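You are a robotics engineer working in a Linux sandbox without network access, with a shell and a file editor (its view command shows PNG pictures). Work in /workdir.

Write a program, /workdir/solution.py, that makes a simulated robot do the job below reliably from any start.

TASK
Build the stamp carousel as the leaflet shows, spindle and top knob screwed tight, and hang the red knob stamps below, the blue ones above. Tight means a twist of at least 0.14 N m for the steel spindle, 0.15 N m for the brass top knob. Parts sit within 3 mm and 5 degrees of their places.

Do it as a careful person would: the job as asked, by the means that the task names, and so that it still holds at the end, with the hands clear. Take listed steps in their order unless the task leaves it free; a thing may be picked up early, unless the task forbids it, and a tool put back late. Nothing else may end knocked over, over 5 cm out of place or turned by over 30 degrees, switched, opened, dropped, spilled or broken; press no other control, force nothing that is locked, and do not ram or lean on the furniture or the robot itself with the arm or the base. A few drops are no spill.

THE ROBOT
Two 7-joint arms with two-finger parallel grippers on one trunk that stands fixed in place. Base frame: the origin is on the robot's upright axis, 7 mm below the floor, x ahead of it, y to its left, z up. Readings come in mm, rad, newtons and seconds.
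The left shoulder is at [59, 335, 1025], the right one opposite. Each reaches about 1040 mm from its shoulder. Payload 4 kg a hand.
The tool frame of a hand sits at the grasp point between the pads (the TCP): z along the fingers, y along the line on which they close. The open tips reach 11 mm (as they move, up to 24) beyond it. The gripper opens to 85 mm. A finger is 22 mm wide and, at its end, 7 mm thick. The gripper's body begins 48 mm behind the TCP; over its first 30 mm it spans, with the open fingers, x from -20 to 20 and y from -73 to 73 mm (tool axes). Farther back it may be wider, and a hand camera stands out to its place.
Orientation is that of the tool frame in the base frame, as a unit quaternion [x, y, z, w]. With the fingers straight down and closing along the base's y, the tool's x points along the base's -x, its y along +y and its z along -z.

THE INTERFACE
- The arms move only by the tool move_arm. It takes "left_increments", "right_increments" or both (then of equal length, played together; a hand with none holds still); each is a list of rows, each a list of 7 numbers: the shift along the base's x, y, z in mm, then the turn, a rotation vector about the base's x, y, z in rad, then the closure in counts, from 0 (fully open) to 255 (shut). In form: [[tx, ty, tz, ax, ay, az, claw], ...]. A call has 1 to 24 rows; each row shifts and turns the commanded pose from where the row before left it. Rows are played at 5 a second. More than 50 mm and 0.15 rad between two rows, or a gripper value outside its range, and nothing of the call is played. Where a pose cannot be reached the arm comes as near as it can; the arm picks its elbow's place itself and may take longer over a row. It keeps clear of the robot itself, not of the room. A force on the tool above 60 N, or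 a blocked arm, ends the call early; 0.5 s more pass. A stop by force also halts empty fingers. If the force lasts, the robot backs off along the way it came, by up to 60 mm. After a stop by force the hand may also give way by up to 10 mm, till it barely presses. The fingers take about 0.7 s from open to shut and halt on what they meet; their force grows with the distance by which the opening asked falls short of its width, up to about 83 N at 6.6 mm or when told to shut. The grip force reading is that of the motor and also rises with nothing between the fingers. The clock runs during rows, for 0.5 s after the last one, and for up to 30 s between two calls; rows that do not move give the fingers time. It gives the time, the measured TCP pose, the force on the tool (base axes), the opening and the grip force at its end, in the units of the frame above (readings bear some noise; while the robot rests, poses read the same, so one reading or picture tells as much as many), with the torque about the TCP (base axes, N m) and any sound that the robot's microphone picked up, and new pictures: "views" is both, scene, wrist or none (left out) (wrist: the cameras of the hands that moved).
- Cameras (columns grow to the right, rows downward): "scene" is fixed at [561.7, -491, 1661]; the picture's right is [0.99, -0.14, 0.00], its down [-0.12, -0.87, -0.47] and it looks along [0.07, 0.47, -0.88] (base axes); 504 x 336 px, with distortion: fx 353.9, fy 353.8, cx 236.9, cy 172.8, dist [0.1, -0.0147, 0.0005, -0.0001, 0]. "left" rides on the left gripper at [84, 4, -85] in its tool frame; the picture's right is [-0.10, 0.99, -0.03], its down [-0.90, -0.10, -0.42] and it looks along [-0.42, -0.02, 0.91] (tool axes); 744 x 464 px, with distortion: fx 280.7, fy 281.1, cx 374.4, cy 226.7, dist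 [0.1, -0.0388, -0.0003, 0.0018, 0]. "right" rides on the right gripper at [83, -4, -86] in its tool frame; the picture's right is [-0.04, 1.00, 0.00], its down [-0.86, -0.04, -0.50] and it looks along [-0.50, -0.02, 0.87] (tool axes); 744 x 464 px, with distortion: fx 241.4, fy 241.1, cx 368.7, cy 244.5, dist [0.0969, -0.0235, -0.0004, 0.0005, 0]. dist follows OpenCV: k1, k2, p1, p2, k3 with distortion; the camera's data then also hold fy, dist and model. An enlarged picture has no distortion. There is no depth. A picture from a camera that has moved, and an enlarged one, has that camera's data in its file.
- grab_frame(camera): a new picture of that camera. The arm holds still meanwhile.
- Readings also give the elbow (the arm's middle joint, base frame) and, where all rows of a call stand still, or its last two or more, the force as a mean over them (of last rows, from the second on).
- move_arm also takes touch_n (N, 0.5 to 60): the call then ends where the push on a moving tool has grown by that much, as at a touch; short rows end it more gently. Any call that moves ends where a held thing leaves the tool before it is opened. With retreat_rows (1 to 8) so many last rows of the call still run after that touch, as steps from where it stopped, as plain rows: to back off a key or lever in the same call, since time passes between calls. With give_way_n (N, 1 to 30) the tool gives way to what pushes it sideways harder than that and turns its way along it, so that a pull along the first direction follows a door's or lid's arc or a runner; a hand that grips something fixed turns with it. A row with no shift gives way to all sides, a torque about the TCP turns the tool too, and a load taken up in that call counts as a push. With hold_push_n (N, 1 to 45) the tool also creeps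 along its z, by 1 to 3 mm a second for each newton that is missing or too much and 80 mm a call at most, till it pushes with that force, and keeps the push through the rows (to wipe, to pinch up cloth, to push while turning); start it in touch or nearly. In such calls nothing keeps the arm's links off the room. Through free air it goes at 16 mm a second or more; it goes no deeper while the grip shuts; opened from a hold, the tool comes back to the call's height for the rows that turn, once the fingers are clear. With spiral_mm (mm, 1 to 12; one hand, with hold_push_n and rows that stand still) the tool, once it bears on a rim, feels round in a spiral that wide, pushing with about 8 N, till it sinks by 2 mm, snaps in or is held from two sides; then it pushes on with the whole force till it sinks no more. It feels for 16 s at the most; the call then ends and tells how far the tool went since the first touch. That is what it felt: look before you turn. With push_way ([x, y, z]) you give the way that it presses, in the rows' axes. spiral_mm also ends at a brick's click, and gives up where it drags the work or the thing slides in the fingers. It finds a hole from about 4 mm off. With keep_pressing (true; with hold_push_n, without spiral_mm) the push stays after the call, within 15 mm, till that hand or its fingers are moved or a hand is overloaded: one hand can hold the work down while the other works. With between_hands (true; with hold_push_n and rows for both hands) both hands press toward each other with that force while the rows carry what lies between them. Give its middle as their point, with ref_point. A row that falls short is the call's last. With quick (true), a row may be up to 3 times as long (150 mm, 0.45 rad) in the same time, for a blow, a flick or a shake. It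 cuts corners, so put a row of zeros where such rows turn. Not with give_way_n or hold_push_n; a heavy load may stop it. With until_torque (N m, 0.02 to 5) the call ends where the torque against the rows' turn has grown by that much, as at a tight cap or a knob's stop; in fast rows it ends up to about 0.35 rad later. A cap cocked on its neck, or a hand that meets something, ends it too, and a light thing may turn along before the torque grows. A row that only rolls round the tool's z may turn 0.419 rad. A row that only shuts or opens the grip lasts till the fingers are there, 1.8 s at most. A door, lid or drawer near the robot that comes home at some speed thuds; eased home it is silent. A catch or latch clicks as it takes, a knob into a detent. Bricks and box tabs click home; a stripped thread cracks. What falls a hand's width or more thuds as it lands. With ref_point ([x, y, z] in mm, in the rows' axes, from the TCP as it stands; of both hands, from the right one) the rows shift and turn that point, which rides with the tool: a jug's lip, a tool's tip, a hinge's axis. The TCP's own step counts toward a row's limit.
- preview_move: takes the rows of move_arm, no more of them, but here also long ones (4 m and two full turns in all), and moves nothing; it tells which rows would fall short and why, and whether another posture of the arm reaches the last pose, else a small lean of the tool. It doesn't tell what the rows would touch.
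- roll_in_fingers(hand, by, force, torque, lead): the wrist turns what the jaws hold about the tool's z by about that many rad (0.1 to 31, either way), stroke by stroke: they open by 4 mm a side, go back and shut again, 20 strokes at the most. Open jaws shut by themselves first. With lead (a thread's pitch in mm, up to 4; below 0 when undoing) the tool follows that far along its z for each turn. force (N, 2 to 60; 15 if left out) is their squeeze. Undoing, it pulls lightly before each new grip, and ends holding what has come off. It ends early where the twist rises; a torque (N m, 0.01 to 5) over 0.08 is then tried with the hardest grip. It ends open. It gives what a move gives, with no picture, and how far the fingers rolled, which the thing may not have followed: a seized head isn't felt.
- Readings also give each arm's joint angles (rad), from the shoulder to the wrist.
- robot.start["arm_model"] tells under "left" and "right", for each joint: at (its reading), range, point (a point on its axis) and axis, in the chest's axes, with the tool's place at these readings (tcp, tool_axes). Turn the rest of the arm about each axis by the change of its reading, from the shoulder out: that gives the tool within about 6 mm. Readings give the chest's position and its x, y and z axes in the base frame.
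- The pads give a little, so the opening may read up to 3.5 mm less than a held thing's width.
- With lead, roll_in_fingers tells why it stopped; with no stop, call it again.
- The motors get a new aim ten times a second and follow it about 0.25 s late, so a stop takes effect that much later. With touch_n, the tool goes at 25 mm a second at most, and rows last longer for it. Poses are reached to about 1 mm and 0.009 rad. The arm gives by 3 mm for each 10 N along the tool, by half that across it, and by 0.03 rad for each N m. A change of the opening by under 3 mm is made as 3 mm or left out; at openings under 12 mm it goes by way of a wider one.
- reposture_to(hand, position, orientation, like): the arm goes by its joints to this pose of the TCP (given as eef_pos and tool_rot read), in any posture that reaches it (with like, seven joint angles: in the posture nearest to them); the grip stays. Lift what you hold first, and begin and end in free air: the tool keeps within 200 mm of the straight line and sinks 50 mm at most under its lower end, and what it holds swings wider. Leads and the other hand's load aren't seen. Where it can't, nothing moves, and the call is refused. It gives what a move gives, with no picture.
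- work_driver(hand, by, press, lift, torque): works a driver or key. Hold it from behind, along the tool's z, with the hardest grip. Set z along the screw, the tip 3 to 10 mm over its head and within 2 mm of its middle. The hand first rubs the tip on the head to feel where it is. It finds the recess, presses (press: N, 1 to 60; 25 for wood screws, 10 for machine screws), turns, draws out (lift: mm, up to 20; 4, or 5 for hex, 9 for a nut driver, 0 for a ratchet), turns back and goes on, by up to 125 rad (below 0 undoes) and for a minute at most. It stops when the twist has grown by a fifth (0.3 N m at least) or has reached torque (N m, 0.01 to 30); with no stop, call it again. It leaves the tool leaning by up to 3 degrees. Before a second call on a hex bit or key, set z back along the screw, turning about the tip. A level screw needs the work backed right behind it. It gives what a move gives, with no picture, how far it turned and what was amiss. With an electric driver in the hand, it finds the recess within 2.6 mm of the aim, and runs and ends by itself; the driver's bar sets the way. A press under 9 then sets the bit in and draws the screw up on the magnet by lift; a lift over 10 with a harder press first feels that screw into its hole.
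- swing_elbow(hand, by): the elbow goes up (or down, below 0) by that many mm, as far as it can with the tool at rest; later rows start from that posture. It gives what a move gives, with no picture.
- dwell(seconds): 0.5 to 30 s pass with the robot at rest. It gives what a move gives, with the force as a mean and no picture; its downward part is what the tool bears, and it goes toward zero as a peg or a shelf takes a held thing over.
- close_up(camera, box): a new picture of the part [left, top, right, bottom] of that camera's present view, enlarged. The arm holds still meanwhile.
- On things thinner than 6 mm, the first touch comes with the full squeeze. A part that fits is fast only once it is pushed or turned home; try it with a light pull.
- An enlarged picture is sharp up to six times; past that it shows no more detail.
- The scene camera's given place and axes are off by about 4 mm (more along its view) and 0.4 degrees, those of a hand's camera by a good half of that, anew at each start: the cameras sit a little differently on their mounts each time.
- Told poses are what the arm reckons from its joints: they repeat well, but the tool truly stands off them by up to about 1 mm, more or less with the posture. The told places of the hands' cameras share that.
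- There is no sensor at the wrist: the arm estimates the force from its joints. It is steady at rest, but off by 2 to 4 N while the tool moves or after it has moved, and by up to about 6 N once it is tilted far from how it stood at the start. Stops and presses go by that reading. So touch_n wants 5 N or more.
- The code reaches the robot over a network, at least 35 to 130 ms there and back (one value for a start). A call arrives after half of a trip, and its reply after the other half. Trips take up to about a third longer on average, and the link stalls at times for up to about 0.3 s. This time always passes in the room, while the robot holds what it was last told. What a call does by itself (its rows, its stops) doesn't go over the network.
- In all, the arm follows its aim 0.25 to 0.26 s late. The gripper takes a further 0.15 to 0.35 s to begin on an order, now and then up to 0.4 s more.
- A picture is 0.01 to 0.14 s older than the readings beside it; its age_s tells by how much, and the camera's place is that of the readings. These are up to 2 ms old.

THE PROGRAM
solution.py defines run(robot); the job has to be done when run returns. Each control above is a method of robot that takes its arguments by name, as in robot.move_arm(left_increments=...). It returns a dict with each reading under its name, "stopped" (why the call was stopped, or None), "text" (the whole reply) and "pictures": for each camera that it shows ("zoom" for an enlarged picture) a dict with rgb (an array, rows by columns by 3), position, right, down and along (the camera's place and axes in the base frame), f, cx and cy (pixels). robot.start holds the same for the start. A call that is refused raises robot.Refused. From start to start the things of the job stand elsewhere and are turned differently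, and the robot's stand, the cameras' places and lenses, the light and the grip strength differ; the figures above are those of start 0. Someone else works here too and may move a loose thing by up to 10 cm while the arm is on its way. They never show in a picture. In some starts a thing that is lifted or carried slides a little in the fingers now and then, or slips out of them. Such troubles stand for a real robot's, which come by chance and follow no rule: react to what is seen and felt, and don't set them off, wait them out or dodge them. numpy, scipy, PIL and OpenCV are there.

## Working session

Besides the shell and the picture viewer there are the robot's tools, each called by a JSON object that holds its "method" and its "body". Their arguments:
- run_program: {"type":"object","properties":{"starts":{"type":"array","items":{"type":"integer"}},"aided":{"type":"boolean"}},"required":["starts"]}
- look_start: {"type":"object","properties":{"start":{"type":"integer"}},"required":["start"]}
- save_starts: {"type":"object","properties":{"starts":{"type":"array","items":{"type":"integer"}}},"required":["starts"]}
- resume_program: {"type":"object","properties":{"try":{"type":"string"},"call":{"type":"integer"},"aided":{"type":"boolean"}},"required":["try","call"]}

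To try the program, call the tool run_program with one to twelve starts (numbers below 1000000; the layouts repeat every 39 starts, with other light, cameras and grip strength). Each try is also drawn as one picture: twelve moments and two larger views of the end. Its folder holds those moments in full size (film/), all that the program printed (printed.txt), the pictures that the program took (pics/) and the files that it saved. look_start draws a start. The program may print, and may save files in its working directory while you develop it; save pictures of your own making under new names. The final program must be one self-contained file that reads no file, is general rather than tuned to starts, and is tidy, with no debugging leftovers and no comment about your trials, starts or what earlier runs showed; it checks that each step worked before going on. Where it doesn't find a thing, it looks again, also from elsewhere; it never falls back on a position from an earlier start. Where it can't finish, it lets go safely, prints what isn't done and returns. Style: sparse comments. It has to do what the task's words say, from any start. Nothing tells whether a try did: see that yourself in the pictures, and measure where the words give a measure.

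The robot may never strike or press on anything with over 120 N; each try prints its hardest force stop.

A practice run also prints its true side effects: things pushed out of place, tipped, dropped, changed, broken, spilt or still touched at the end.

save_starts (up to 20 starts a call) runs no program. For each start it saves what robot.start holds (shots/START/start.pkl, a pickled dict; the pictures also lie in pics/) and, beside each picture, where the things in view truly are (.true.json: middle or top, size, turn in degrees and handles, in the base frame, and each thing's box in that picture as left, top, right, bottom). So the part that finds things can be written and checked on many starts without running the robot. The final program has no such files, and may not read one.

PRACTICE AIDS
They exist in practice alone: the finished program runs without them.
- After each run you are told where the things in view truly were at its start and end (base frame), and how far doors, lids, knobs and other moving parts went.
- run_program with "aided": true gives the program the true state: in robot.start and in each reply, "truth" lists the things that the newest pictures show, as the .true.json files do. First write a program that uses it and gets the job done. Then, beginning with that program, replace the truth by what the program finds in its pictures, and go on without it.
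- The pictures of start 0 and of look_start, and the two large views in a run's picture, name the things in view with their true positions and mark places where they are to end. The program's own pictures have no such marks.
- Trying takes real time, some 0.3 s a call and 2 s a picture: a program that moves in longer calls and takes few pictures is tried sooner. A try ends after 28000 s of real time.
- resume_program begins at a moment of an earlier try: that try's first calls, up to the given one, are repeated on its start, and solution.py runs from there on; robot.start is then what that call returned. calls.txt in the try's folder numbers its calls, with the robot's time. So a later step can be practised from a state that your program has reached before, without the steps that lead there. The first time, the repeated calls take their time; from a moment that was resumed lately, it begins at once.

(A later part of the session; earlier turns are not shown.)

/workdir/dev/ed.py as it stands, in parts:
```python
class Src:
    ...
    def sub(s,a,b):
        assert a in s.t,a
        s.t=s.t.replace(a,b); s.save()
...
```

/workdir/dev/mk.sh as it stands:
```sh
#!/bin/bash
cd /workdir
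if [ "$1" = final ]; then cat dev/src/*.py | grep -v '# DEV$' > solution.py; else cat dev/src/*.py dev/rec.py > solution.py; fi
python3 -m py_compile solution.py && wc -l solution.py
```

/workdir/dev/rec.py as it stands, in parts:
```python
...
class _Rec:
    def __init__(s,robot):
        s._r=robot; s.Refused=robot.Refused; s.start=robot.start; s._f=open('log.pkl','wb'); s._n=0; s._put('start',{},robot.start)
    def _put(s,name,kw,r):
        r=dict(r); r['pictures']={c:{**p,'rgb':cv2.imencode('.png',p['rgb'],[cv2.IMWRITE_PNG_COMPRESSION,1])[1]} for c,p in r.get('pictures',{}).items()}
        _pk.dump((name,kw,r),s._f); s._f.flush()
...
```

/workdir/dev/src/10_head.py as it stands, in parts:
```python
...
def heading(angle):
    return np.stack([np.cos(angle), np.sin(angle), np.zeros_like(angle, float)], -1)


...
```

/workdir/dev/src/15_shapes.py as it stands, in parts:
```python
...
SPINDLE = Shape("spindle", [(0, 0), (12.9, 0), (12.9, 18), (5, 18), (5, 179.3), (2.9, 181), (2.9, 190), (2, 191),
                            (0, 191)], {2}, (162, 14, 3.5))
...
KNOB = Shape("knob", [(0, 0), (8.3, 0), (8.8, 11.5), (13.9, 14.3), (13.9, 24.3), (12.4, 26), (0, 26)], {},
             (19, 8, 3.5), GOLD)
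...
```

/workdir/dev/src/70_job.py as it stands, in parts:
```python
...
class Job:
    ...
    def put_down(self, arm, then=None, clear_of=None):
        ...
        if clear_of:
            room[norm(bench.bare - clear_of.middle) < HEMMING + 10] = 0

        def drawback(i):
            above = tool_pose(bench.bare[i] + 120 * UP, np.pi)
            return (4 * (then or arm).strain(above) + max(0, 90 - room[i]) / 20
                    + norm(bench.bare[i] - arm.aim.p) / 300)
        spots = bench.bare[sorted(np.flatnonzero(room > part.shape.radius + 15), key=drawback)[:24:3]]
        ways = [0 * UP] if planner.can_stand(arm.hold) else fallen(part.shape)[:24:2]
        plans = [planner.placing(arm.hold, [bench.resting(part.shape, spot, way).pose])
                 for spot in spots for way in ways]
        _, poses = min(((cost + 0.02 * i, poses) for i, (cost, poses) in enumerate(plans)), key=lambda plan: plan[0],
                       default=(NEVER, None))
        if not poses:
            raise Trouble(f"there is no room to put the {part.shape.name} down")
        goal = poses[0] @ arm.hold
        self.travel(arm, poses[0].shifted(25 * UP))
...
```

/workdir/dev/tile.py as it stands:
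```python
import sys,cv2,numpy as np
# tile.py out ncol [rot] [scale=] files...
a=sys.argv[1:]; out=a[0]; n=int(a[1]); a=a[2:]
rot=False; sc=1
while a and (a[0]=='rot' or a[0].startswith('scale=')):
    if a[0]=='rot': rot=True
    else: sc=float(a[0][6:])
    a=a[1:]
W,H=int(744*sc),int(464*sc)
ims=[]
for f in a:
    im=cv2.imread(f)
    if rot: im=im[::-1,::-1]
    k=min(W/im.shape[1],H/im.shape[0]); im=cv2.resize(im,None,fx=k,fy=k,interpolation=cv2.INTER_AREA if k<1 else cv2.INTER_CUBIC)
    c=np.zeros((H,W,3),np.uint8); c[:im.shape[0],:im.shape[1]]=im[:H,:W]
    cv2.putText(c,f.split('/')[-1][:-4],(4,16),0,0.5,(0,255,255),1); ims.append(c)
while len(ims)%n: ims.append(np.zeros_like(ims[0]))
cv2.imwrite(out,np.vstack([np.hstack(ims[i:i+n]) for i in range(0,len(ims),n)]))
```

View /workdir/runs/037_start182/film.png

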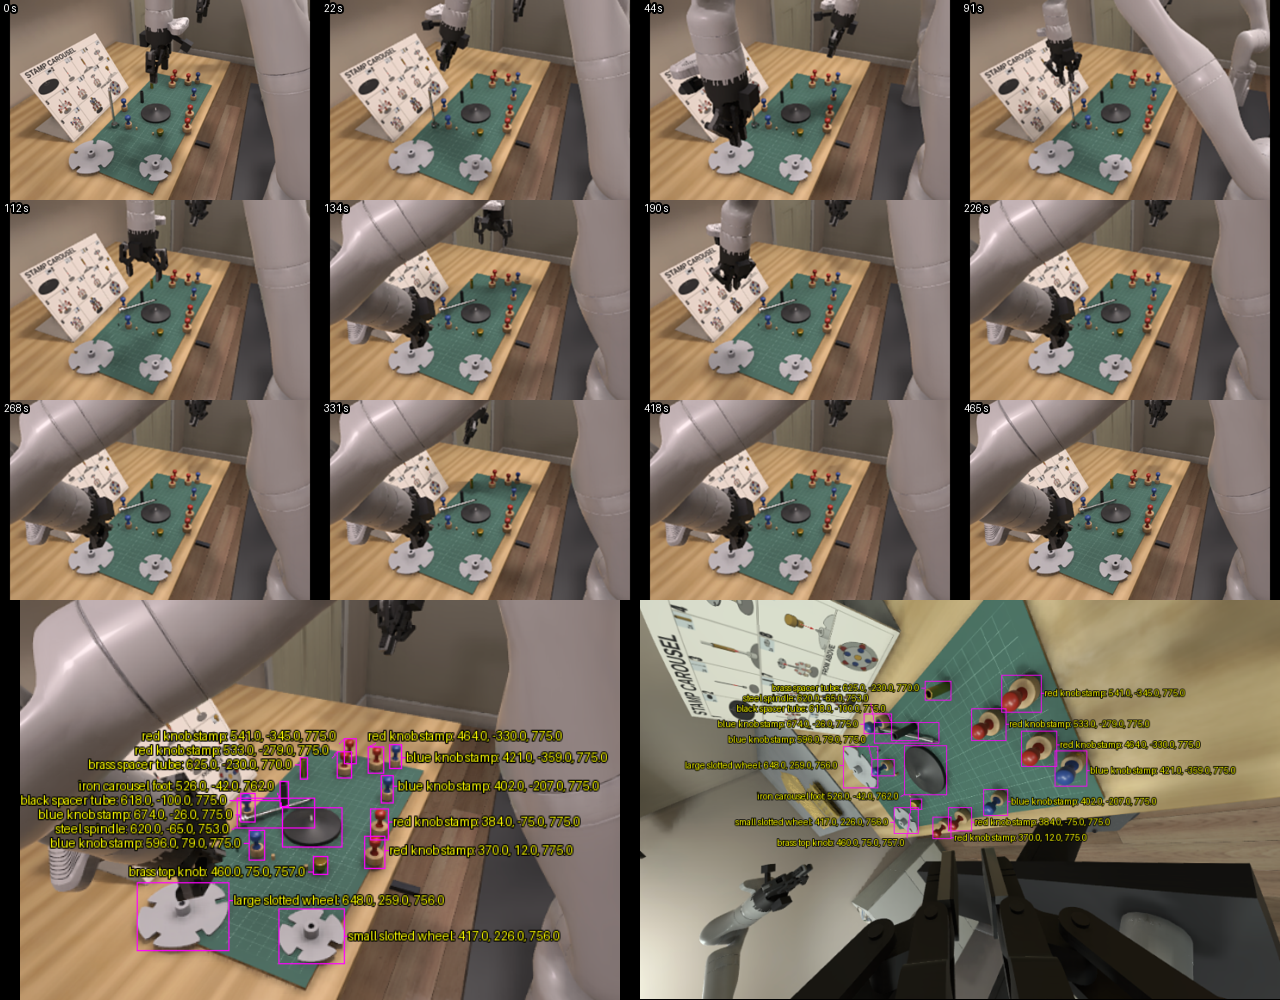

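View /workdir/runs/037_start179/film.png

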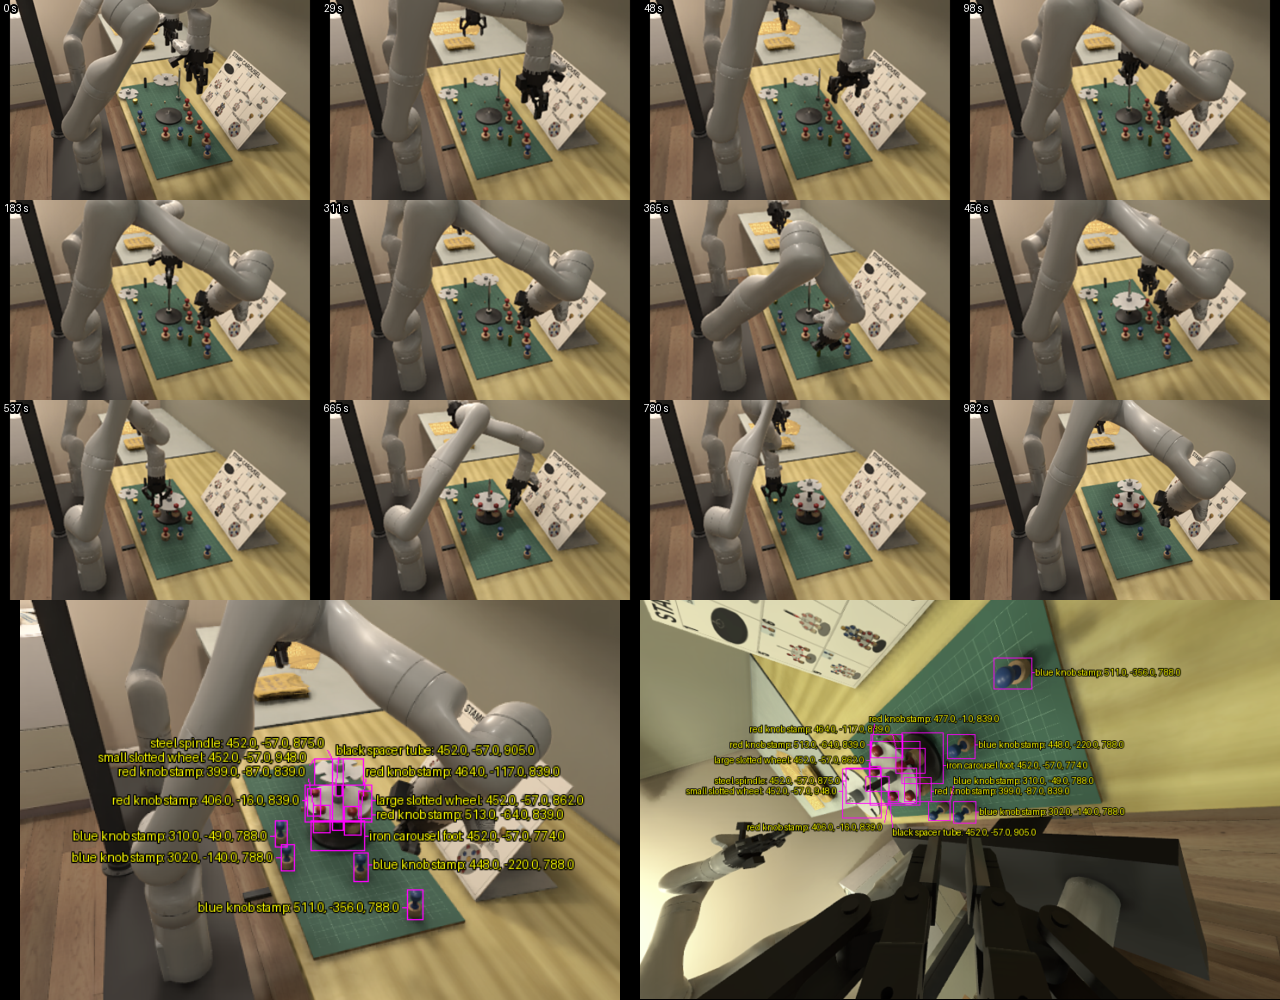

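```bash
cd /workdir && cp solution.py dev/final_v35.py && cat dev/src/40_bench.py dev/src/30_fit.py
```

```text
# ---------------------------------------------------------------- what lies on the table

KIT = {LARGE_WHEEL: 1, SMALL_WHEEL: 1, RED_STAMP: 5, BLUE_STAMP: 4, SPINDLE: 1, KNOB: 1,
       BLACK_TUBE: 1, BRASS_TUBE: 1}
MAT = 7.7


def square(half, step):
    line = np.arange(-half, half + step / 2, step)
    return box(line, line, [0])


def ground_plan(views, layer, points):
    """A hue's map on the points, one row for each view, NaN where that view does not show them."""
    rows = []
    for view in views:
        maps, shrink = view.cues
        pixels = np.clip(view.project(points) * shrink, 0, np.subtract(maps.shape[:0:-1], 1)).round().astype(int)
        shown = np.hstack([view.shows(some) for some in np.array_split(points, 8)])
        rows.append(np.where(shown, maps[layer, pixels[:, 1], pixels[:, 0]] / 255, np.nan))
    return np.ma.masked_invalid(rows)


def leaning(shape):
    return np.arctan(MAT / 1.4 / shape.radius) * heading(np.arange(8) * np.pi / 4)


def fallen(shape):
    """The attitudes in which a part that has fallen comes to rest, as turn vectors."""
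    if shape.slots:
        on_hub_and_rim = np.pi - np.arctan(19 / (shape.radius - 13))
        return np.vstack([np.pi * X, on_hub_and_rim * heading(np.arange(12) * np.pi / 6)])
    level = np.pi / 2 * heading(np.arange(24) * np.pi / 12)
    return np.vstack([level, 0.8 * level, np.pi * X]) if shape is KNOB else level


class Bench:
    """The mat and the parts, as last seen; hunches are rated readings too weak to be trusted."""

    def __init__(self):
        self.parts, self.hunches, self.scale = [], [], 0.96

    def find_mat(self, views, level=None):
        area = box(np.arange(120, 960, 4), np.arange(-640, 640, 4), [0])
        if level is None:
            level = min(range(700, 800, 4), key=lambda z: ground_plan(views, GREEN, area[::23] + z * UP).var(0).sum())
        green = ground_plan(views, GREEN, area + level * UP).mean(0).filled(0).reshape(-1, 320)
        self.bare = area[cv2.erode(green, np.ones((11, 11))).ravel() > 0.6][::29] + level * UP
        green = cv2.morphologyEx(np.uint8(green > 0.6), cv2.MORPH_OPEN, np.ones((5, 5)))
        count, labels, stats, _ = cv2.connectedComponentsWithStats(green)
        if count < 2 or stats[1:, -1].max() < 4000:
            raise Trouble("the mat was not found")
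        cells = area[labels.ravel() == 1 + stats[1:, -1].argmax(), :2]
        middle, size, angle = cv2.minAreaRect(cells.astype(np.float32))
        yaw = wrap((angle + 90 * (size[0] > size[1])) * DEG, np.pi)
        self.mat, self.half = Pose([*middle, level], turn(yaw * UP)), np.sort(size) / 2

    def off_mat(self, points):
        return (abs(self.mat.to_local(points)[..., :2]) - self.half).max(-1)

    def ground(self, points):
        return self.mat.p[2] - MAT * self.scale * np.clip(0.5 + self.off_mat(points) / 10, 0, 1)

    def resting(self, shape, spot, attitude):
        part = Part(shape, Pose(spot, turn(attitude)), self.scale)
        low = part.skin()[:, 2].min()
        return part.placed(part.pose.shifted([*(spot - part.middle)[:2], self.ground(spot) - low]))

    def room(self, spots):
        """The distance from spots on the table to the nearest known part."""
        room = np.full(len(spots), 1000.0)
        for part in self.parts:
            for height in stations(part.shape.height, 20) * part.shape.height:
                room = np.minimum(room, norm((spots - part.at(height))[:, :2]) - part.shape.radius * part.scale)
        return room

    def cloud(self, without):
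        return np.vstack([part.skin() for part in self.parts if part is not without])

    def depth(self, part):
        """How far behind the mat's middle the leaflet may begin: behind the mat, and behind this part."""
        return max(self.half[0] + 40, self.mat.to_local(part.skin())[:, 0].max() + 12 if part else 0)

    def headroom(self, points, depth):
        """How far the points are above the table and before the leaning leaflet."""
        x, _, z = self.mat.to_local(points).T
        before = (depth - x) * np.sin(60 * DEG) + z * np.cos(60 * DEG)
        return np.minimum(points[:, 2] - self.ground(points), np.where(z > 30, before, np.inf))

    def best_near(self, shape, views, spot, attitude, half):
        part = self.resting(shape, spot, attitude)
        shifts = square(half, 2.5)
        shifts[:, 2] = self.ground(spot + shifts) - self.ground(spot)
        scores = likeness(part, views, shifts) * (self.room(spot + shifts) > 4)
        return scores.max(), part.placed(part.pose.shifted(shifts[scores.argmax()]))

    def examine(self, part, views, known):
        """Fits a part and rates it."""
        settle(part, views, spread(2, [0.05, 0.05, 0]), self.parts, 4)
        if part.shape.slots:
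            find_slots(part, views, self.parts)
        settle(part, views, spread(1.5, 0.03), self.parts)
        return rating(part, views, known) - 0.01 * part.pose.tilt, part

    def identify(self, part, views, known=False):
        """The best reading of what stands about where the part is."""
        readings = [self.examine(part, views, known)]
        if known or readings[0][0] < SURE or readings[0][1].pose.tilt > 4 * DEG:
            ways = [*fallen(part.shape)] + known * [0 * UP]
            if abs(self.off_mat(part.middle)) < part.shape.radius + 15 and part.shape.radius > 15:
                ways += [*leaning(part.shape)]
            guesses = best_first(self.best_near(part.shape, views, part.middle, way, 20) for way in ways)
            readings += [self.examine(guess, views, known) for _, guess in guesses[:3]]
        return best_first(readings)[0]

    def search(self, shape, views, count, spots, ways):
        """Adds up to so many parts of a shape that stand on the tiles round the spots."""
        guesses = best_first(self.best_near(shape, views, spot, way, 25) for spot in spots for way in ways)
        tried, readings, found = [], [], []
        for score, guess in guesses:
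            if score < 0.25 or len(tried) > count + 3 or sum(rated > SURE for rated, _ in readings) >= count:
                break
            if all(norm(guess.middle - spot) > 20 for spot in tried + [part.middle for _, part in readings]):
                tried.append(guess.middle)
                readings.append(self.identify(guess, views))
                TRACE(shape.name, score, *readings[-1])  # DEV
        for rated, part in best_first(readings):
            if rated > LIKELY and len(found) < count and self.room(part.middle[None])[0] > 4:
                found.append(part)
                self.parts.append(part)
            elif 0.33 < rated <= LIKELY:
                self.hunches.append((rated, part))
        return found

    def missing(self, shape):
        return KIT[shape] - sum(part.shape is shape for part in self.parts)

    def tiles(self, margin):
        xs, ys = (np.arange(-half, half + 25, 50) for half in self.half + margin)
        return self.mat.to_world(box(xs, ys, [0]))

    def find_foot(self, views):
        guesses = best_first(self.best_near(FOOT, views, spot, 0 * UP, 25) for spot in self.tiles(-50))[:6]
        for _, foot in guesses:
            fit([(foot, view) for view in views], {foot: spread(3, 0), SIZE: np.array([[0.03]])}, (8, 5, 3, 2),
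                jump=foot)
        foot = max((foot for _, foot in guesses), key=lambda foot: foot.quality)
        if foot.quality < 0.4:
            raise Trouble("the foot was not found")
        self.foot, self.scale, self.parts = foot, foot.scale, [foot]
        self.find_mat(views, foot.pose.p[2])

    def take_stock(self, views, shapes=KIT, upright=True):
        for shape in filter(self.missing, shapes):
            self.search(shape, views, self.missing(shape), self.tiles(100), [0 * UP] if upright else fallen(shape)[::2])

    def calibrate(self, views, pad_views):
        """Fits parts, size and camera mounts together."""
        slack = {SIZE: np.array([[0.02]]), **{part: spread(3, 0.03) for part in self.parts}}
        for view in views:
            slack.update({view: spread(0.4, 0.0007), view.arm: spread(1, 0.005)})
        pairs = [(Pads(view), view) for view in pad_views] + list(itertools.product(self.parts, views))
        fit(pairs, slack, (4, 3, 2, 1.5), self.parts)
        self.scale = self.foot.scale
        standing = [part for part in self.parts if self.off_mat(part.middle) < -8 and part.pose.tilt < 3 * DEG]
        self.mat.p[2] = np.median([part.pose.p[2] for part in standing])


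def best_first(rated):
    return sorted(rated, key=lambda pair: -pair[0])


# ---------------------------------------------------------------- fitting outlines

SIZE = "the common size of all parts"
LIKELY, SURE = 0.47, 0.6


def spread(shift, twist, axes=np.eye(3), lever=np.zeros(3)):
    """How far a pose may be off, as a matrix that scales six unit errors; lever leads from its pivot to its middle."""
    scales = np.kron(np.eye(2), axes) * np.r_[np.ones(3) * shift, np.ones(3) * twist]
    scales[:3, 3:] = np.cross(scales[3:, 3:].T, lever).T
    return scales


class Trace:
    """The contrast across a body's outline in one view, up to reach mm from it."""

    def __init__(self, body, view, reach, others):
        self.body, self.view = body, view
        self.points, self.across = body.seen(view, others)
        if len(self.points):
            normals, zoom = view.normals(self.points, self.across)
            self.grain = 1 / np.median(zoom)
            self.reach, self.step = max(reach, 2.5 * self.grain), 0.6 * self.grain
            self.half = int(self.reach / self.step) + 1
            self.offsets = self.step * np.arange(-self.half, self.half + 1)
            pixels = view.project(self.points[:, None] + self.offsets[:, None] * self.across[:, None])
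            self.strength = view.contrast(pixels, normals[:, None])

    def lever(self, thing):
        """How a small move of the thing shifts each point across the outline."""
        if thing is self.body:
            return np.hstack([self.across, np.cross(self.points - thing.middle, self.across)])
        if thing is self.view or thing is self.view.arm:
            axes = self.view.tool.R
            return -np.hstack([self.across @ axes, np.cross(self.points - self.view.pose.p, self.across) @ axes])
        if thing is SIZE and isinstance(self.body, Part):
            return dot(self.across, self.points - self.body.pose.p)[:, None]
        return np.zeros((len(self.points), 1 if thing is SIZE else 6))

    def votes(self, shifts):
        index = np.clip(np.rint(shifts / self.step).astype(int) + self.half + 1, 0, 2 * self.half + 2)
        table = gaussian_filter1d(firmness(self.strength / 2), self.reach / self.step / 12, axis=1)
        return np.take_along_axis(np.pad(table, ((0, 0), (1, 1))), index, 1).sum(0)

    def matches(self):
        """For each point the offset of the likeliest edge and the trust in it."""
        before, here, after = self.strength[:, :-2], self.strength[:, 1:-1], self.strength[:, 2:]
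        peak = (here > before) & (here >= after)
        offsets = self.offsets[1:-1] + peak * self.step * (after - before) / (4 * here - 2 * before - 2 * after + 1e-9)
        near = peak * np.exp(-2.5 * (offsets / self.reach) ** 2)
        best = np.arange(len(here)), (near * here / (here + 1.0)).argmax(1)
        return offsets[best], (near * firmness(here))[best]


def nudge(thing, by, bodies):
    if thing is SIZE:
        for part in bodies:
            if isinstance(part, Part):
                part.scale *= 1 + by[0]
    elif isinstance(thing, Part):
        thing.pose = thing.pose.turned(by[3:], thing.middle).shifted(by[:3])
    elif isinstance(thing, View):
        thing.error = thing.error + by
    else:
        thing.mount = thing.mount + by


def fit(pairs, slack, reaches=(3, 2, 1.2, 0.8, 0.8), others=(), jump=None):
    """Moves the things in slack until the outlines of the (body, view) pairs lie on the pictures' edges.

    The thing named as jump is first tried at many places, to get past nearer wrong edges.
    """
    bodies = list(dict.fromkeys(body for body, _ in pairs))
    moved = {thing: np.zeros(len(scales)) for thing, scales in slack.items()}

    def trace(reach):
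        for _, view in pairs:
            view.remount()
        return [t for t in (Trace(*pair, reach, others) for pair in pairs) if len(t.points)]

    def move(thing, by):
        moved[thing] += by
        nudge(thing, slack[thing] @ by, bodies)

    if jump is not None:
        tries = np.random.default_rng(0).normal(size=(6, 3000)) * np.linspace(0, 1.5, 3000) ** 0.5
        votes = sum(t.votes(t.lever(jump) @ slack[jump] @ tries) for t in trace(2 * reaches[0]))
        move(jump, tries[:, np.argmax(votes * (1 - 0.008 * dot(tries.T, tries.T)))])
    for reach in reaches:
        traces = trace(reach)
        if not traces:
            break
        levers = np.vstack([np.hstack([t.lever(thing) @ slack[thing] for thing in slack]) for t in traces])
        offsets, trust = np.hstack([t.matches() for t in traces])
        noise = np.hstack([np.full(len(t.points), np.hypot(0.5 * t.grain, 0.2)) for t in traces])
        prior, step = np.hstack(list(moved.values())), np.zeros(levers.shape[1])
        for tolerance in (reach + noise, reach / 3 + noise, noise, noise):
            weights = trust / (2 * noise) ** 2 / (1 + ((offsets - levers @ step) / tolerance) ** 2)
            weighted = levers.T * weights
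            step = np.linalg.solve(weighted @ levers + np.eye(len(step)), weighted @ offsets - prior)
        for thing, by in zip(slack, np.split(step, np.cumsum([len(scales) for scales in slack.values()]))):
            move(thing, by)
    traces = trace(1.2)
    for body in bodies:
        trust = np.hstack([[0.0] * 5] + [t.matches()[1] for t in traces if t.body is body])
        body.quality, body.evidence = trust.mean(), len(trust) - 5


def settle(part, views, slack, others=(), reach=3.0):
    fit([(part, view) for view in views], {part: slack}, (reach, reach / 2, 1.0, 0.8), others, jump=part)
    return part


def likeness(part, views, shifts=np.zeros((1, 3)), edges=56):
    """How well the views bear out the part's outline and hue at each of the shifts."""
    total, weight = np.zeros(len(shifts)), 0.0
    for view in views:
        if not view.frames(np.array([part.pose.p, part.top]), -10).any():
            continue
        points, across = part.outline(view.pose.p, rough=True)
        some = np.linspace(0, len(points) - 1, edges).astype(int)
        points, across = points[some], across[some]
        layers = np.rint(bearing(view.normals(points, across)[0]) * 8 / np.pi).astype(int) % 8
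        if part.shape.hue:
            ring = heading(np.arange(18.0))
            patch = part.at(part.shape.grip[0]) + 5 * ring @ view.pose.R.T
            if part.shape.slots:
                patch = part.at(PLATE) + 0.5 * part.shape.radius * ring
            points, layers = np.vstack([points, patch]), np.r_[layers, [part.shape.hue] * len(patch)]
        shown = view.shows(points)
        maps, shrink = view.cues
        pixels = ((view.project(points[shown] + shifts[:, None]) + 0.5) * shrink).astype(int)
        inside = np.clip(pixels, 0, np.subtract(maps.shape[:0:-1], 1))
        found = maps[layers[shown], inside[..., 1], inside[..., 0]] * (pixels == inside).all(-1)
        total += found.sum(1) / 255 / len(points)
        weight += shown.mean()
    return total / (weight + 0.4)


def rating(part, views, known=False):
    """Of a part that has just been fitted: over SURE where it is plainly there. Glare may hide a known part's hue."""
    if part.shape.hue and not known and likeness(part, views, edges=0)[0] < 0.25:
        return 0.0
    return (part.quality + likeness(part, views)[0]) / 2


def support(part, views, others):
    traces = [Trace(part, view, 2, others) for view in views]
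    return sum(t.matches()[1].sum() for t in traces if len(t.points))


def turns(wheel):
    pitch = 2 * np.pi / wheel.shape.slots
    return [wheel.pose.turned(angle * wheel.pose.axis) for angle in wrap(np.arange(0, pitch, 0.04), pitch)]


def find_slots(wheel, views, others):
    others = [other for other in others if other is not wheel]
    wheel.pose = max(turns(wheel), key=lambda pose: support(wheel.placed(pose), views, others))
```

```bash
cd /workdir && sed -n 1,75p dev/src/15_shapes.py; awk '$2>765 && $2<830' runs/037_start179/calls.txt | tr '\n' ';'; echo; ls runs/037_start179/pics/*.png | tail -45 | xargs -n1 basename | tr '\n' ' '; echo;  awk '$2>85 && $2<125' runs/037_start182/calls.txt | tr '\n' ';'
```

```text
# ---------------------------------------------------------------- shapes

def stations(length, spacing):
    count = max(int(length / spacing), 1)
    return (np.arange(count) + 0.5) / count


class Shape:
    """A turned part at nominal size: its profile of (radius, height) from the bottom up.

    creases: the corners of the profile that show even away from the silhouette.
    grip: height of the band by which it is held, how far the finger tips reach below that, squeeze.
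    """

    def __init__(self, name, profile, creases, grip=None, hue=None, slots=0, place=0.0):
        self.name, self.grip, self.hue, self.slots, self.place = name, grip, hue, slots, place
        self.profile = profile = np.array(profile, float)
        self.radius, self.height = profile.max(0)
        self.span = np.hypot(self.radius, self.height / 2)
        steps = np.diff(profile, axis=0)
        normals = unit(steps)[:, ::-1] * [1, -1]
        self.flanks = np.array([[*(start + t * step), *normal]
                                for start, step, normal in zip(profile, steps, normals)
                                if normal[0] > 0.3 and start[0] < 30
                                for t in stations(norm(step), 2.5)])
        self.cores = np.array([[min(a[0], b[0]) - 0.4, a[1] + 0.05, b[1] - 0.05]
                               for a, b in zip(profile, profile[1:])
                               if b[1] > a[1] and not (slots and a[0] > 30)])
        self.cloud = np.vstack([r * heading(2 * np.pi * stations(r + 4, 1)) + z * UP
                                for start, step in zip(profile, steps)
                                for r, z in np.linspace(start + step, start, int(norm(step) / 7) + 1, endpoint=False)])
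        edges = []
        for i, (r, z) in enumerate(profile[1:-1], 1):
            for out in heading(2 * np.pi * stations(np.clip(2 * np.pi * r, 30, 300), 2.5)):
                if not self.in_slot(r * out):
                    faces = [a * out + b * UP for a, b in normals[i - 1:i + 1]]
                    edges.append([r * out + z * UP, np.cross(UP, out), *faces, UP * (i in creases)])
        self.rings, self.edges = np.array(edges), np.array(edges + list(self.slot_edges()))

    def slot_side(self):
        end = self.place - 5.6
        return np.array([(end, 0), (end, 6), (self.radius - 5.6, 6), (self.radius - 0.6, 9.1)])

    def slot_edges(self):
        side = self.slot_side()
        for k, flip in itertools.product(range(self.slots), (1, -1)):
            angle = 2 * np.pi * k / self.slots
            axes = np.array([heading(angle), flip * heading(angle + np.pi / 2)])
            for a, step in zip(side, np.diff(side, axis=0)):
                wall = unit(step)[::-1] * [1, -1] @ axes
                for t in stations(norm(step), 1.8):
                    yield [(a + t * step) @ axes + PLATE * UP, unit(step) @ axes, wall, UP, UP]
                    yield [(a + t * step) @ axes, unit(step) @ axes, wall, -UP, 0 * UP]

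    def in_slot(self, points):
        if not self.slots:
            return False
        angle, r = wrap(bearing(points), 2 * np.pi / self.slots), norm(points[..., :2])
        return abs(r * np.sin(angle)) < np.interp(r * np.cos(angle), *self.slot_side()[1:].T, left=0)

    def outline(self, eye, rough):
        """Points and tangents of the lines that show from the eye; if rough, without slots and creases."""
        points, tangents, below, above, crease = np.moveaxis(self.rings if rough else self.edges, 1, 0)
        first, second = dot(below, eye - points) > 0, dot(above, eye - points) > 0
        shown = (first != second) | (first & (crease[:, 2] > rough))
        points, tangents = [points[shown]], [tangents[shown]]
        r, z, out, up = self.flanks.T
        cosine = (r - up / out * (eye[2] - z)) / max(norm(eye[:2]), 1e-6)
        grazed = abs(cosine) < 1
        r, z, out, up = self.flanks[grazed].T[:, :, None]
        for side in (1, -1):
            way = heading(bearing(eye) + side * np.arccos(cosine[grazed]))
            points.append(r * way + z * UP)
            tangents.append(out * UP - up * way)
        return np.vstack(points), np.vstack(tangents)
372 767.7 s move_arm;373 769.5 s move_arm;374 769.6 s preview_move;375 775.6 s move_arm;376 777.0 s move_arm;377 777.0 s close_up;378 779.6 s move_arm;379 780.9 s move_arm;380 782.4 s move_arm;381 782.6 s preview_move;382 784.2 s move_arm;383 785.3 s move_arm;384 786.2 s move_arm;385 786.3 s close_up;386 786.4 s close_up;387 788.4 s preview_move;388 793.4 s move_arm;389 798.5 s move_arm;390 798.6 s grab_frame;391 802.3 s move_arm;392 802.4 s grab_frame;393 804.3 s move_arm;394 804.4 s grab_frame;395 806.7 s move_arm;396 806.8 s grab_frame;397 810.3 s move_arm;398 810.3 s grab_frame;399 813.7 s move_arm;400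 818.9 s move_arm;401 818.9 s grab_frame;402 822.6 s move_arm;403 822.7 s grab_frame;404 824.6 s move_arm;405 824.7 s grab_frame;406 827.0 s move_arm;407 827.1 s grab_frame;
392_zoom.png 393_zoom.png 395_zoom.png 396_zoom.png 403_zoom.png 404_zoom.png 411_zoom.png 420_zoom.png 421_zoom.png 425_left.png 427_left.png 429_left.png 431_left.png 433_left.png 436_right.png 439_right.png 441_right.png 443_right.png 445_right.png 447_zoom.png 448_zoom.png 451_left.png 453_left.png 455_left.png 457_left.png 459_left.png 462_right.png 464_right.png 466_right.png 468_right.png 470_right.png 472_zoom.png 473_zoom.png 476_left.png 478_left.png 480_left.png 482_left.png 484_left.png 487_right.png 489_right.png 491_right.png 493_right.png 495_right.png 497_zoom.png 498_zoom.png 
34 86.9 s move_arm;35 87.1 s preview_move;36 91.3 s move_arm;37 91.4 s close_up;38 95.1 s move_arm;39 96.5 s move_arm;40 97.9 s move_arm;41 98.1 s preview_move;42 99.7 s move_arm;43 101.2 s move_arm;44 102.2 s move_arm;45 102.3 s close_up;46 102.4 s close_up;47 102.7 s preview_move;48 106.9 s move_arm;49 112.2 s move_arm;50 112.5 s grab_frame;51 116.4 s move_arm;52 116.5 s grab_frame;53 118.5 s move_arm;54 118.6 s grab_frame;55 121.1 s move_arm;56 121.2 s grab_frame;57 124.8 s move_arm;
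```

```bash
cd /workdir && sed -n 75,110p dev/src/15_shapes.py; P=runs/037_start179/pics; python3 dev/tile.py /tmp/t.jpg 2 scale=0.8 $P/420_zoom.png $P/421_zoom.png $P/425_left.png $P/429_left.png
```

```text
        return np.vstack(points), np.vstack(tangents)

    def hides(self, points, eye):
        ray = eye - points
        rise = np.where(abs(ray[:, 2:]) < 1e-6, 1e-6, ray[:, 2:])
        r, low, high = self.cores.T
        enter, leave = np.sort([(low - points[:, 2:]) / rise, (high - points[:, 2:]) / rise], 0).clip(0, 1)
        nearest = -dot(points[:, :2], ray[:, :2]) / (dot(ray[:, :2], ray[:, :2]) + 1e-9)
        t = np.clip(nearest[:, None], enter, leave)
        passing = np.hypot(points[:, :1] + t * ray[:, :1], points[:, 1:2] + t * ray[:, 1:2])
        hidden = ((leave > enter) & (passing < r)).any(1)
        if self.slots:
            t = (PLATE - 0.1 - points[:, 2:]) / rise
            crossing = points + t * ray
            hidden |= (t[:, 0] > 0) & (norm(crossing[:, :2]) < self.radius - 0.3) & ~self.in_slot(crossing)
        return hidden


def tube(name, length, hue):
    return Shape(name, [(5.3, 0), (7.4, 0), (7.95, 0.5), (7.95, length - 0.5), (7.4, length), (5.3, length - 0.4),
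                        (5.3, length - 4)], {}, (length - 7, 7, 3.5), hue)


def wheel(name, radius, slots, place):
    return Shape(name, [(5.3, 0), (radius, 0), (radius, PLATE), (12.9, PLATE), (12.9, 24), (5.3, 24), (5.3, 20)],
                 {2, 3, 4}, (18, 7, 5.0), PALE, slots, place)


def stamp(name, radius, hue):
    return Shape(name, [(0, 0), (radius - 2, 0), (radius - 1.6, 4.5), (radius, 5.1), (radius, 22.4),
                        (radius - 1.3, 23.3), (8.8, 23.3), (4.9, 29.7), (4.9, HEAD), (11.4, HEAD + 0.6),
                        (11.7, 57.3), (9.3, 61), (4, 63), (0, 63)], {6}, (53, 3, 3.5), hue)


RED, GREEN, BLUE, GOLD, BLACK, PALE = range(8, 14)
PLATE, HEAD = 5.0, 46.0
```

View /tmp/t.jpg

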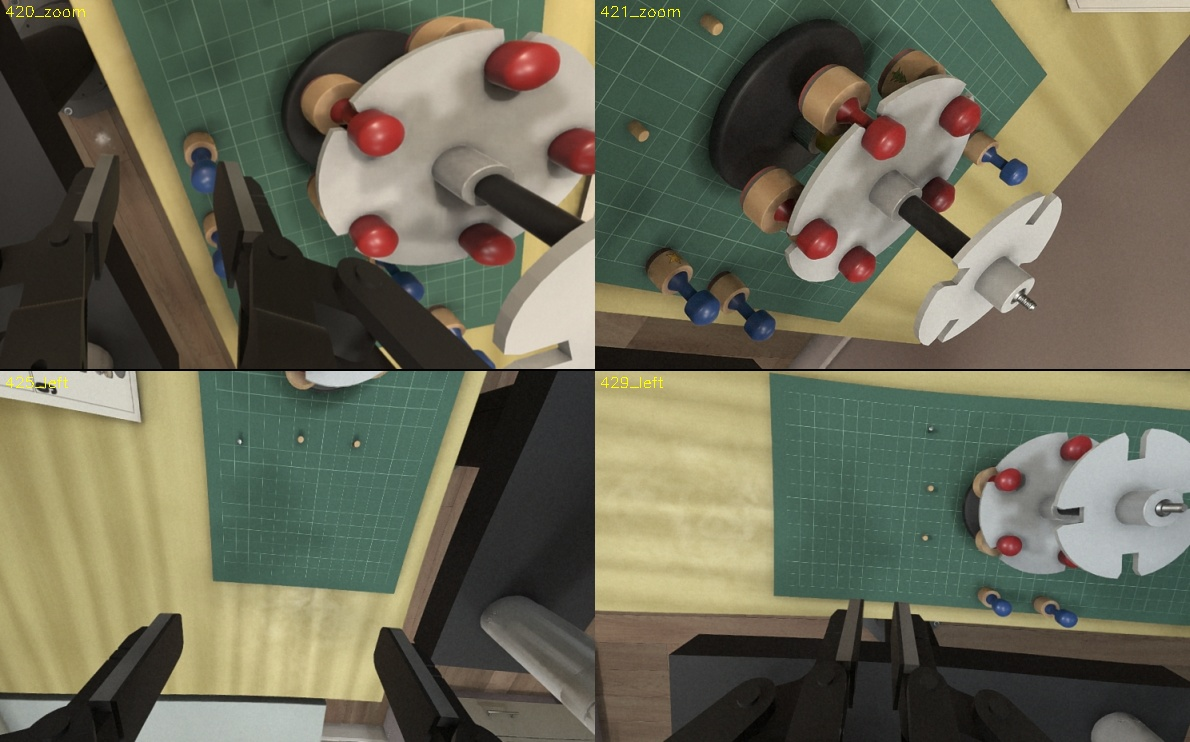

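```bash
cd /workdir && sed -n 110,128p dev/src/15_shapes.py; cat dev/ed.py; cat dev/logs.py; ls runs/037_start182/pics | grep png | tr '\n' ' '; cat runs/037_start182/pics/$(ls runs/037_start182/pics | grep json | tail -1) | cut -c1-600
```

```text
PLATE, HEAD = 5.0, 46.0
FOOT = Shape("foot", [(0, 0), (65.4, 0), (66, 2.5), (66, 10), (64, 12.4), (16, 24), (3, 24), (3, 35), (2, 36),
                      (0, 36)], {})
SPINDLE = Shape("spindle", [(0, 0), (12.9, 0), (12.9, 18), (5, 18), (5, 179.3), (2.9, 181), (2.9, 190), (2, 191),
                            (0, 191)], {2}, (162, 14, 3.5))
BRASS_TUBE, BLACK_TUBE = tube("brass tube", 52, GOLD), tube("black tube", 62, BLACK)
LARGE_WHEEL, SMALL_WHEEL = wheel("large wheel", 78, 5, 62), wheel("small wheel", 56, 4, 41)
RED_STAMP, BLUE_STAMP = stamp("red stamp", 19, RED), stamp("blue stamp", 14, BLUE)
KNOB = Shape("knob", [(0, 0), (8.3, 0), (8.8, 11.5), (13.9, 14.3), (13.9, 24.3), (12.4, 26), (0, 26)], {},
             (19, 8, 3.5), GOLD)


class Part:
    def __init__(self, shape, pose, scale):
        self.shape, self.pose, self.scale = shape, pose, scale
        self.quality, self.evidence, self.inspected = 0.0, 0, False

    def at(self, height):
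        return self.pose.p + self.scale * height * self.pose.axis
class Src:
    def __init__(s,n):
        import glob; s.f=glob.glob(f'/workdir/dev/src/{n}*')[0]; s.t=open(s.f).read()
    def sub(s,a,b):
        assert a in s.t,a
        s.t=s.t.replace(a,b); s.save()
    def between(s,a,b,new):
        i=s.t.index(a); j=s.t.index(b,i+1) if b else len(s.t); s.t=s.t[:i]+new+s.t[j:]; s.save()
    def save(s): open(s.f,'w').write(s.t)
import pickle,cv2,glob
def load(f):
    if not f.endswith('.pkl'): f=(glob.glob(f'/workdir/runs/{f}/log.pkl') or sorted(glob.glob(f'/workdir/runs/{f}*/log.pkl')))[-1]
    out=[]
    with open(f,'rb') as h:
        while True:
            try: n,k,r=pickle.load(h)
            except Exception: break
            out.append((n,k,r))
    return out
def pics(r): return {c:{**p,'rgb':cv2.imdecode(p['rgb'],1)} for c,p in r['pictures'].items()}
000_left.png 000_right.png 000_scene.png 010_left.png 011_zoom.png 014_left.png 016_left.png 018_left.png 021_left.png 022_zoom.png 026_right.png 027_zoom.png 029_right.png 032_right.png 034_right.png 037_right.png 038_zoom.png 046_zoom.png 056_zoom.png 057_zoom.png 062_left.png 064_left.png 067_left.png 069_left.png 072_left.png 076_right.png 078_right.png 080_right.png 083_right.png 085_right.png 090_zoom.png 093_zoom.png 097_zoom.png 103_zoom.png 106_zoom.png 109_zoom.png 113_zoom.png 116_zoom.png 119_zoom.png 124_left.png 126_left.png 128_left.png 131_left.png 133_left.png 136_right.png 139_right.png 141_right.png 143_right.png 145_right.png 151_zoom.png 154_zoom.png 157_zoom.png 161_zoom.png 164_zoom.png 167_zoom.png 173_zoom.png 176_zoom.png 179_zoom.png 184_left.png 186_left.png 188_left.png 190_left.png 192_left.png 196_right.png 198_right.png 200_right.png 202_right.png 204_right.png 209_zoom.png 212_zoom.png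 215_zoom.png 220_zoom.png 224_zoom.png 227_zoom.png 230_zoom.png 233_zoom.png 236_zoom.png {"position": [563.6, 120.3, 1104.5], "right": [0.7744, -0.573, 0.2681], "down": [-0.6318, -0.7225, 0.2808], "along": [0.0328, -0.3869, -0.9215], "f": 954.5, "cx": 246.0, "cy": 220.9, "age_s": 0.037}
```

```bash
cd /workdir && python3 - <<'E'
import sys; sys.path.insert(0,'dev')
from ed import Src
s=Src('40')
s.sub('''def fallen(shape):
''','''def lying(count):
    return np.pi / 2 * heading(np.arange(count) * 2 * np.pi / count)


def fallen(shape):
''')
s.sub('''    level = np.pi / 2 * heading(np.arange(24) * np.pi / 12)
    return np.vstack([level, 0.8 * level, np.pi * X]) if shape is KNOB else level
''','''    if shape is KNOB:
        return np.vstack([lying(24), 0.8 * lying(24), np.pi * X])
    return 1.025 * lying(74) if shape is SPINDLE else lying(24)
''')
s=Src('70')
s.sub("fallen(part.shape)[:24:2]","lying(12)")
E
diff -r dev/src dev/src_bak34; dev/mk.sh
```

```text
diff -r dev/src/40_bench.py dev/src_bak34/40_bench.py
28,31d27
< def lying(count):
<     return np.pi / 2 * heading(np.arange(count) * 2 * np.pi / count)
< 
< 
37,39c33,34
<     if shape is KNOB:
<         return np.vstack([lying(24), 0.8 * lying(24), np.pi * X])
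<     return 1.025 * lying(74) if shape is SPINDLE else lying(24)
---
>     level = np.pi / 2 * heading(np.arange(24) * np.pi / 12)
>     return np.vstack([level, 0.8 * level, np.pi * X]) if shape is KNOB else level
diff -r dev/src/70_job.py dev/src_bak34/70_job.py
378c378
<         ways = [0 * UP] if planner.can_stand(arm.hold) else lying(12)
---
>         ways = [0 * UP] if planner.can_stand(arm.hold) else fallen(part.shape)[:24:2]
1950 solution.py
```

{"method": "resume_program", "body": {"try": "037_start182", "call": 48, "aided": true}}

```text
start 182: the program crashed; ended at 107 s after 0 calls; force stops 0; side effects: none; picture: runs/038_start182/film.png
truly, at the start (base frame, mm): iron carousel foot middle [526.0, -42.0, 762.0], turned -104.0 degrees; brass spacer tube middle [625.0, -230.0, 770.0], turned -3.0 degrees; large slotted wheel middle [648.0, 259.0, 756.0], turned -65.0 degrees; red knob stamp middle [533.0, -279.0, 775.0], turned 62.0 degrees; red knob stamp middle [384.0, -75.0, 775.0], turned 69.0 degrees; red knob stamp middle [464.0, -330.0, 775.0], turned 54.0 degrees; red knob stamp middle [541.0, -345.0, 775.0], turned 67.0 degrees; red knob stamp middle [370.0, 12.0, 775.0], turned -16.0 degrees; black spacer tube middle [618.0, -100.0, 775.0], turned 166.0 degrees; small slotted wheel middle [417.0, 226.0, 756.0], turned -10.0 degrees; blue knob stamp middle [666.0, -18.0, 775.0], turned 176.0 degrees; blue knob stamp middle [596.0, 79.0, 775.0], turned 10.0 degrees; blue knob stamp middle [421.0, -359.0, 775.0], turned 43.0 degrees; blue knob stamp middle [402.0, -207.0, 775.0], turned 129.0 degrees; steel spindle middle [651.0, 94.0, 838.0], turned 40.0 degrees; brass top knob middle [460.0, 75.0, 757.0], turned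 144.0 degrees
truly, at the end (base frame, mm): iron carousel foot middle [526.0, -42.0, 762.0], turned -104.0 degrees; brass spacer tube middle [625.0, -230.0, 770.0], turned -3.0 degrees; large slotted wheel middle [648.0, 259.0, 756.0], turned -65.0 degrees; red knob stamp middle [533.0, -279.0, 775.0], turned 62.0 degrees; red knob stamp middle [384.0, -75.0, 775.0], turned 69.0 degrees; red knob stamp middle [464.0, -330.0, 775.0], turned 54.0 degrees; red knob stamp middle [541.0, -345.0, 775.0], turned 67.0 degrees; red knob stamp middle [370.0, 12.0, 775.0], turned -16.0 degrees; black spacer tube middle [618.0, -100.0, 775.0], turned 166.0 degrees; small slotted wheel middle [417.0, 226.0, 756.0], turned -10.0 degrees; blue knob stamp middle [674.0, -26.0, 775.0], turned 169.0 degrees; blue knob stamp middle [596.0, 79.0, 775.0], turned 10.0 degrees; blue knob stamp middle [421.0, -359.0, 775.0], turned 43.0 degrees; blue knob stamp middle [402.0, -207.0, 775.0], turned 129.0 degrees; steel spindle middle [620.0, -65.0, 753.0], turned 141.0 degrees; brass top knob middle [460.0, 75.0, 757.0], turned 144.0 degrees
Traceback (most recent call last):
  File "solution.py", line 1925, in run
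    _run(_Rec(robot))
    ~~~~^^^^^^^^^^^^^
  File "solution.py", line 1895, in run
    job = Job(robot)
  File "solution.py", line 1158, in __init__
    self.arms = [Arm(self.link, side) for side in ("left", "right")]
                 ~~~^^^^^^^^^^^^^^^^^
  File "solution.py", line 842, in __init__
    self.bracket = self.pose.inverse() @ camera_pose(link.now["pictures"][side])
                                                     ~~~~~~~~~~~~~~~~~~~~^^^^^^
KeyError: 'left'
```

```bash
cd /workdir && python3 - <<'E'
t=open('dev/rec.py').read()
t=t.replace("s.start=robot.start; s._f=open('log.pkl','wb'); s._n=0; s._put('start',{},robot.start)",
"""s.start=dict(robot.start); s._f=open('log.pkl','wb'); s._n=0
        if 'left' not in s.start['pictures'] or 'right' not in s.start['pictures']:
            s.start['pictures']={c:robot.grab_frame(camera=c)['pictures'][c] for c in('left','right')}
        s._put('start',{},s.start)""")
open('dev/rec.py','w').write(t)
E
dev/mk.sh
```

```text
1953 solution.py
```

{"method": "resume_program", "body": {"try": "037_start182", "call": 48, "aided": true}}

```text
start 182: the program ran to its end; ended at 1755 s after 775 calls; force stops 0; side effects: none; picture: runs/039_start182/film.png
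truly, at the start (base frame, mm): iron carousel foot middle [526.0, -42.0, 762.0], turned -104.0 degrees; brass spacer tube middle [625.0, -230.0, 770.0], turned -3.0 degrees; large slotted wheel middle [648.0, 259.0, 756.0], turned -65.0 degrees; red knob stamp middle [533.0, -279.0, 775.0], turned 62.0 degrees; red knob stamp middle [384.0, -75.0, 775.0], turned 69.0 degrees; red knob stamp middle [464.0, -330.0, 775.0], turned 54.0 degrees; red knob stamp middle [541.0, -345.0, 775.0], turned 67.0 degrees; red knob stamp middle [370.0, 12.0, 775.0], turned -16.0 degrees; black spacer tube middle [618.0, -100.0, 775.0], turned 166.0 degrees; small slotted wheel middle [417.0, 226.0, 756.0], turned -10.0 degrees; blue knob stamp middle [666.0, -18.0, 775.0], turned 176.0 degrees; blue knob stamp middle [596.0, 79.0, 775.0], turned 10.0 degrees; blue knob stamp middle [421.0, -359.0, 775.0], turned 43.0 degrees; blue knob stamp middle [402.0, -207.0, 775.0], turned 129.0 degrees; steel spindle middle [651.0, 94.0, 838.0], turned 40.0 degrees; brass top knob middle [460.0, 75.0, 757.0], turned 144.0 degrees
truly, at the end (base frame, mm): iron carousel foot middle [526.0, -42.0, 762.0], turned -108.0 degrees; brass spacer tube middle [526.0, -43.0, 811.0], turned 23.0 degrees; large slotted wheel middle [526.0, -42.0, 848.0], turned -99.0 degrees; red knob stamp middle [499.0, 12.0, 826.0], turned 105.0 degrees; red knob stamp middle [466.0, -51.0, 826.0], turned 49.0 degrees; red knob stamp middle [516.0, -102.0, 826.0], turned 60.0 degrees; red knob stamp middle [579.0, -71.0, 826.0], turned 85.0 degrees; red knob stamp middle [569.0, 1.0, 826.0], turned -38.0 degrees; black spacer tube middle [526.0, -43.0, 891.0], turned 36.0 degrees; small slotted wheel middle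 [526.0, -43.0, 933.0], turned -10.0 degrees; blue knob stamp middle [487.0, -36.0, 911.0], turned -158.0 degrees; blue knob stamp middle [533.0, -3.0, 911.0], turned -15.0 degrees; blue knob stamp middle [565.0, -49.0, 911.0], turned 19.0 degrees; blue knob stamp middle [519.0, -82.0, 911.0], turned 161.0 degrees; steel spindle middle [526.0, -42.0, 862.0], turned 120.0 degrees; brass top knob middle [526.0, -42.0, 959.0], turned -86.0 degrees
260s Setback: the spindle is not where it was.
853s Setback: the part left the fingers.
927s Setback: the part left the fingers.
1167s Setback: the part left the fingers.
1754s The carousel is built and all stamps hang on it.
```

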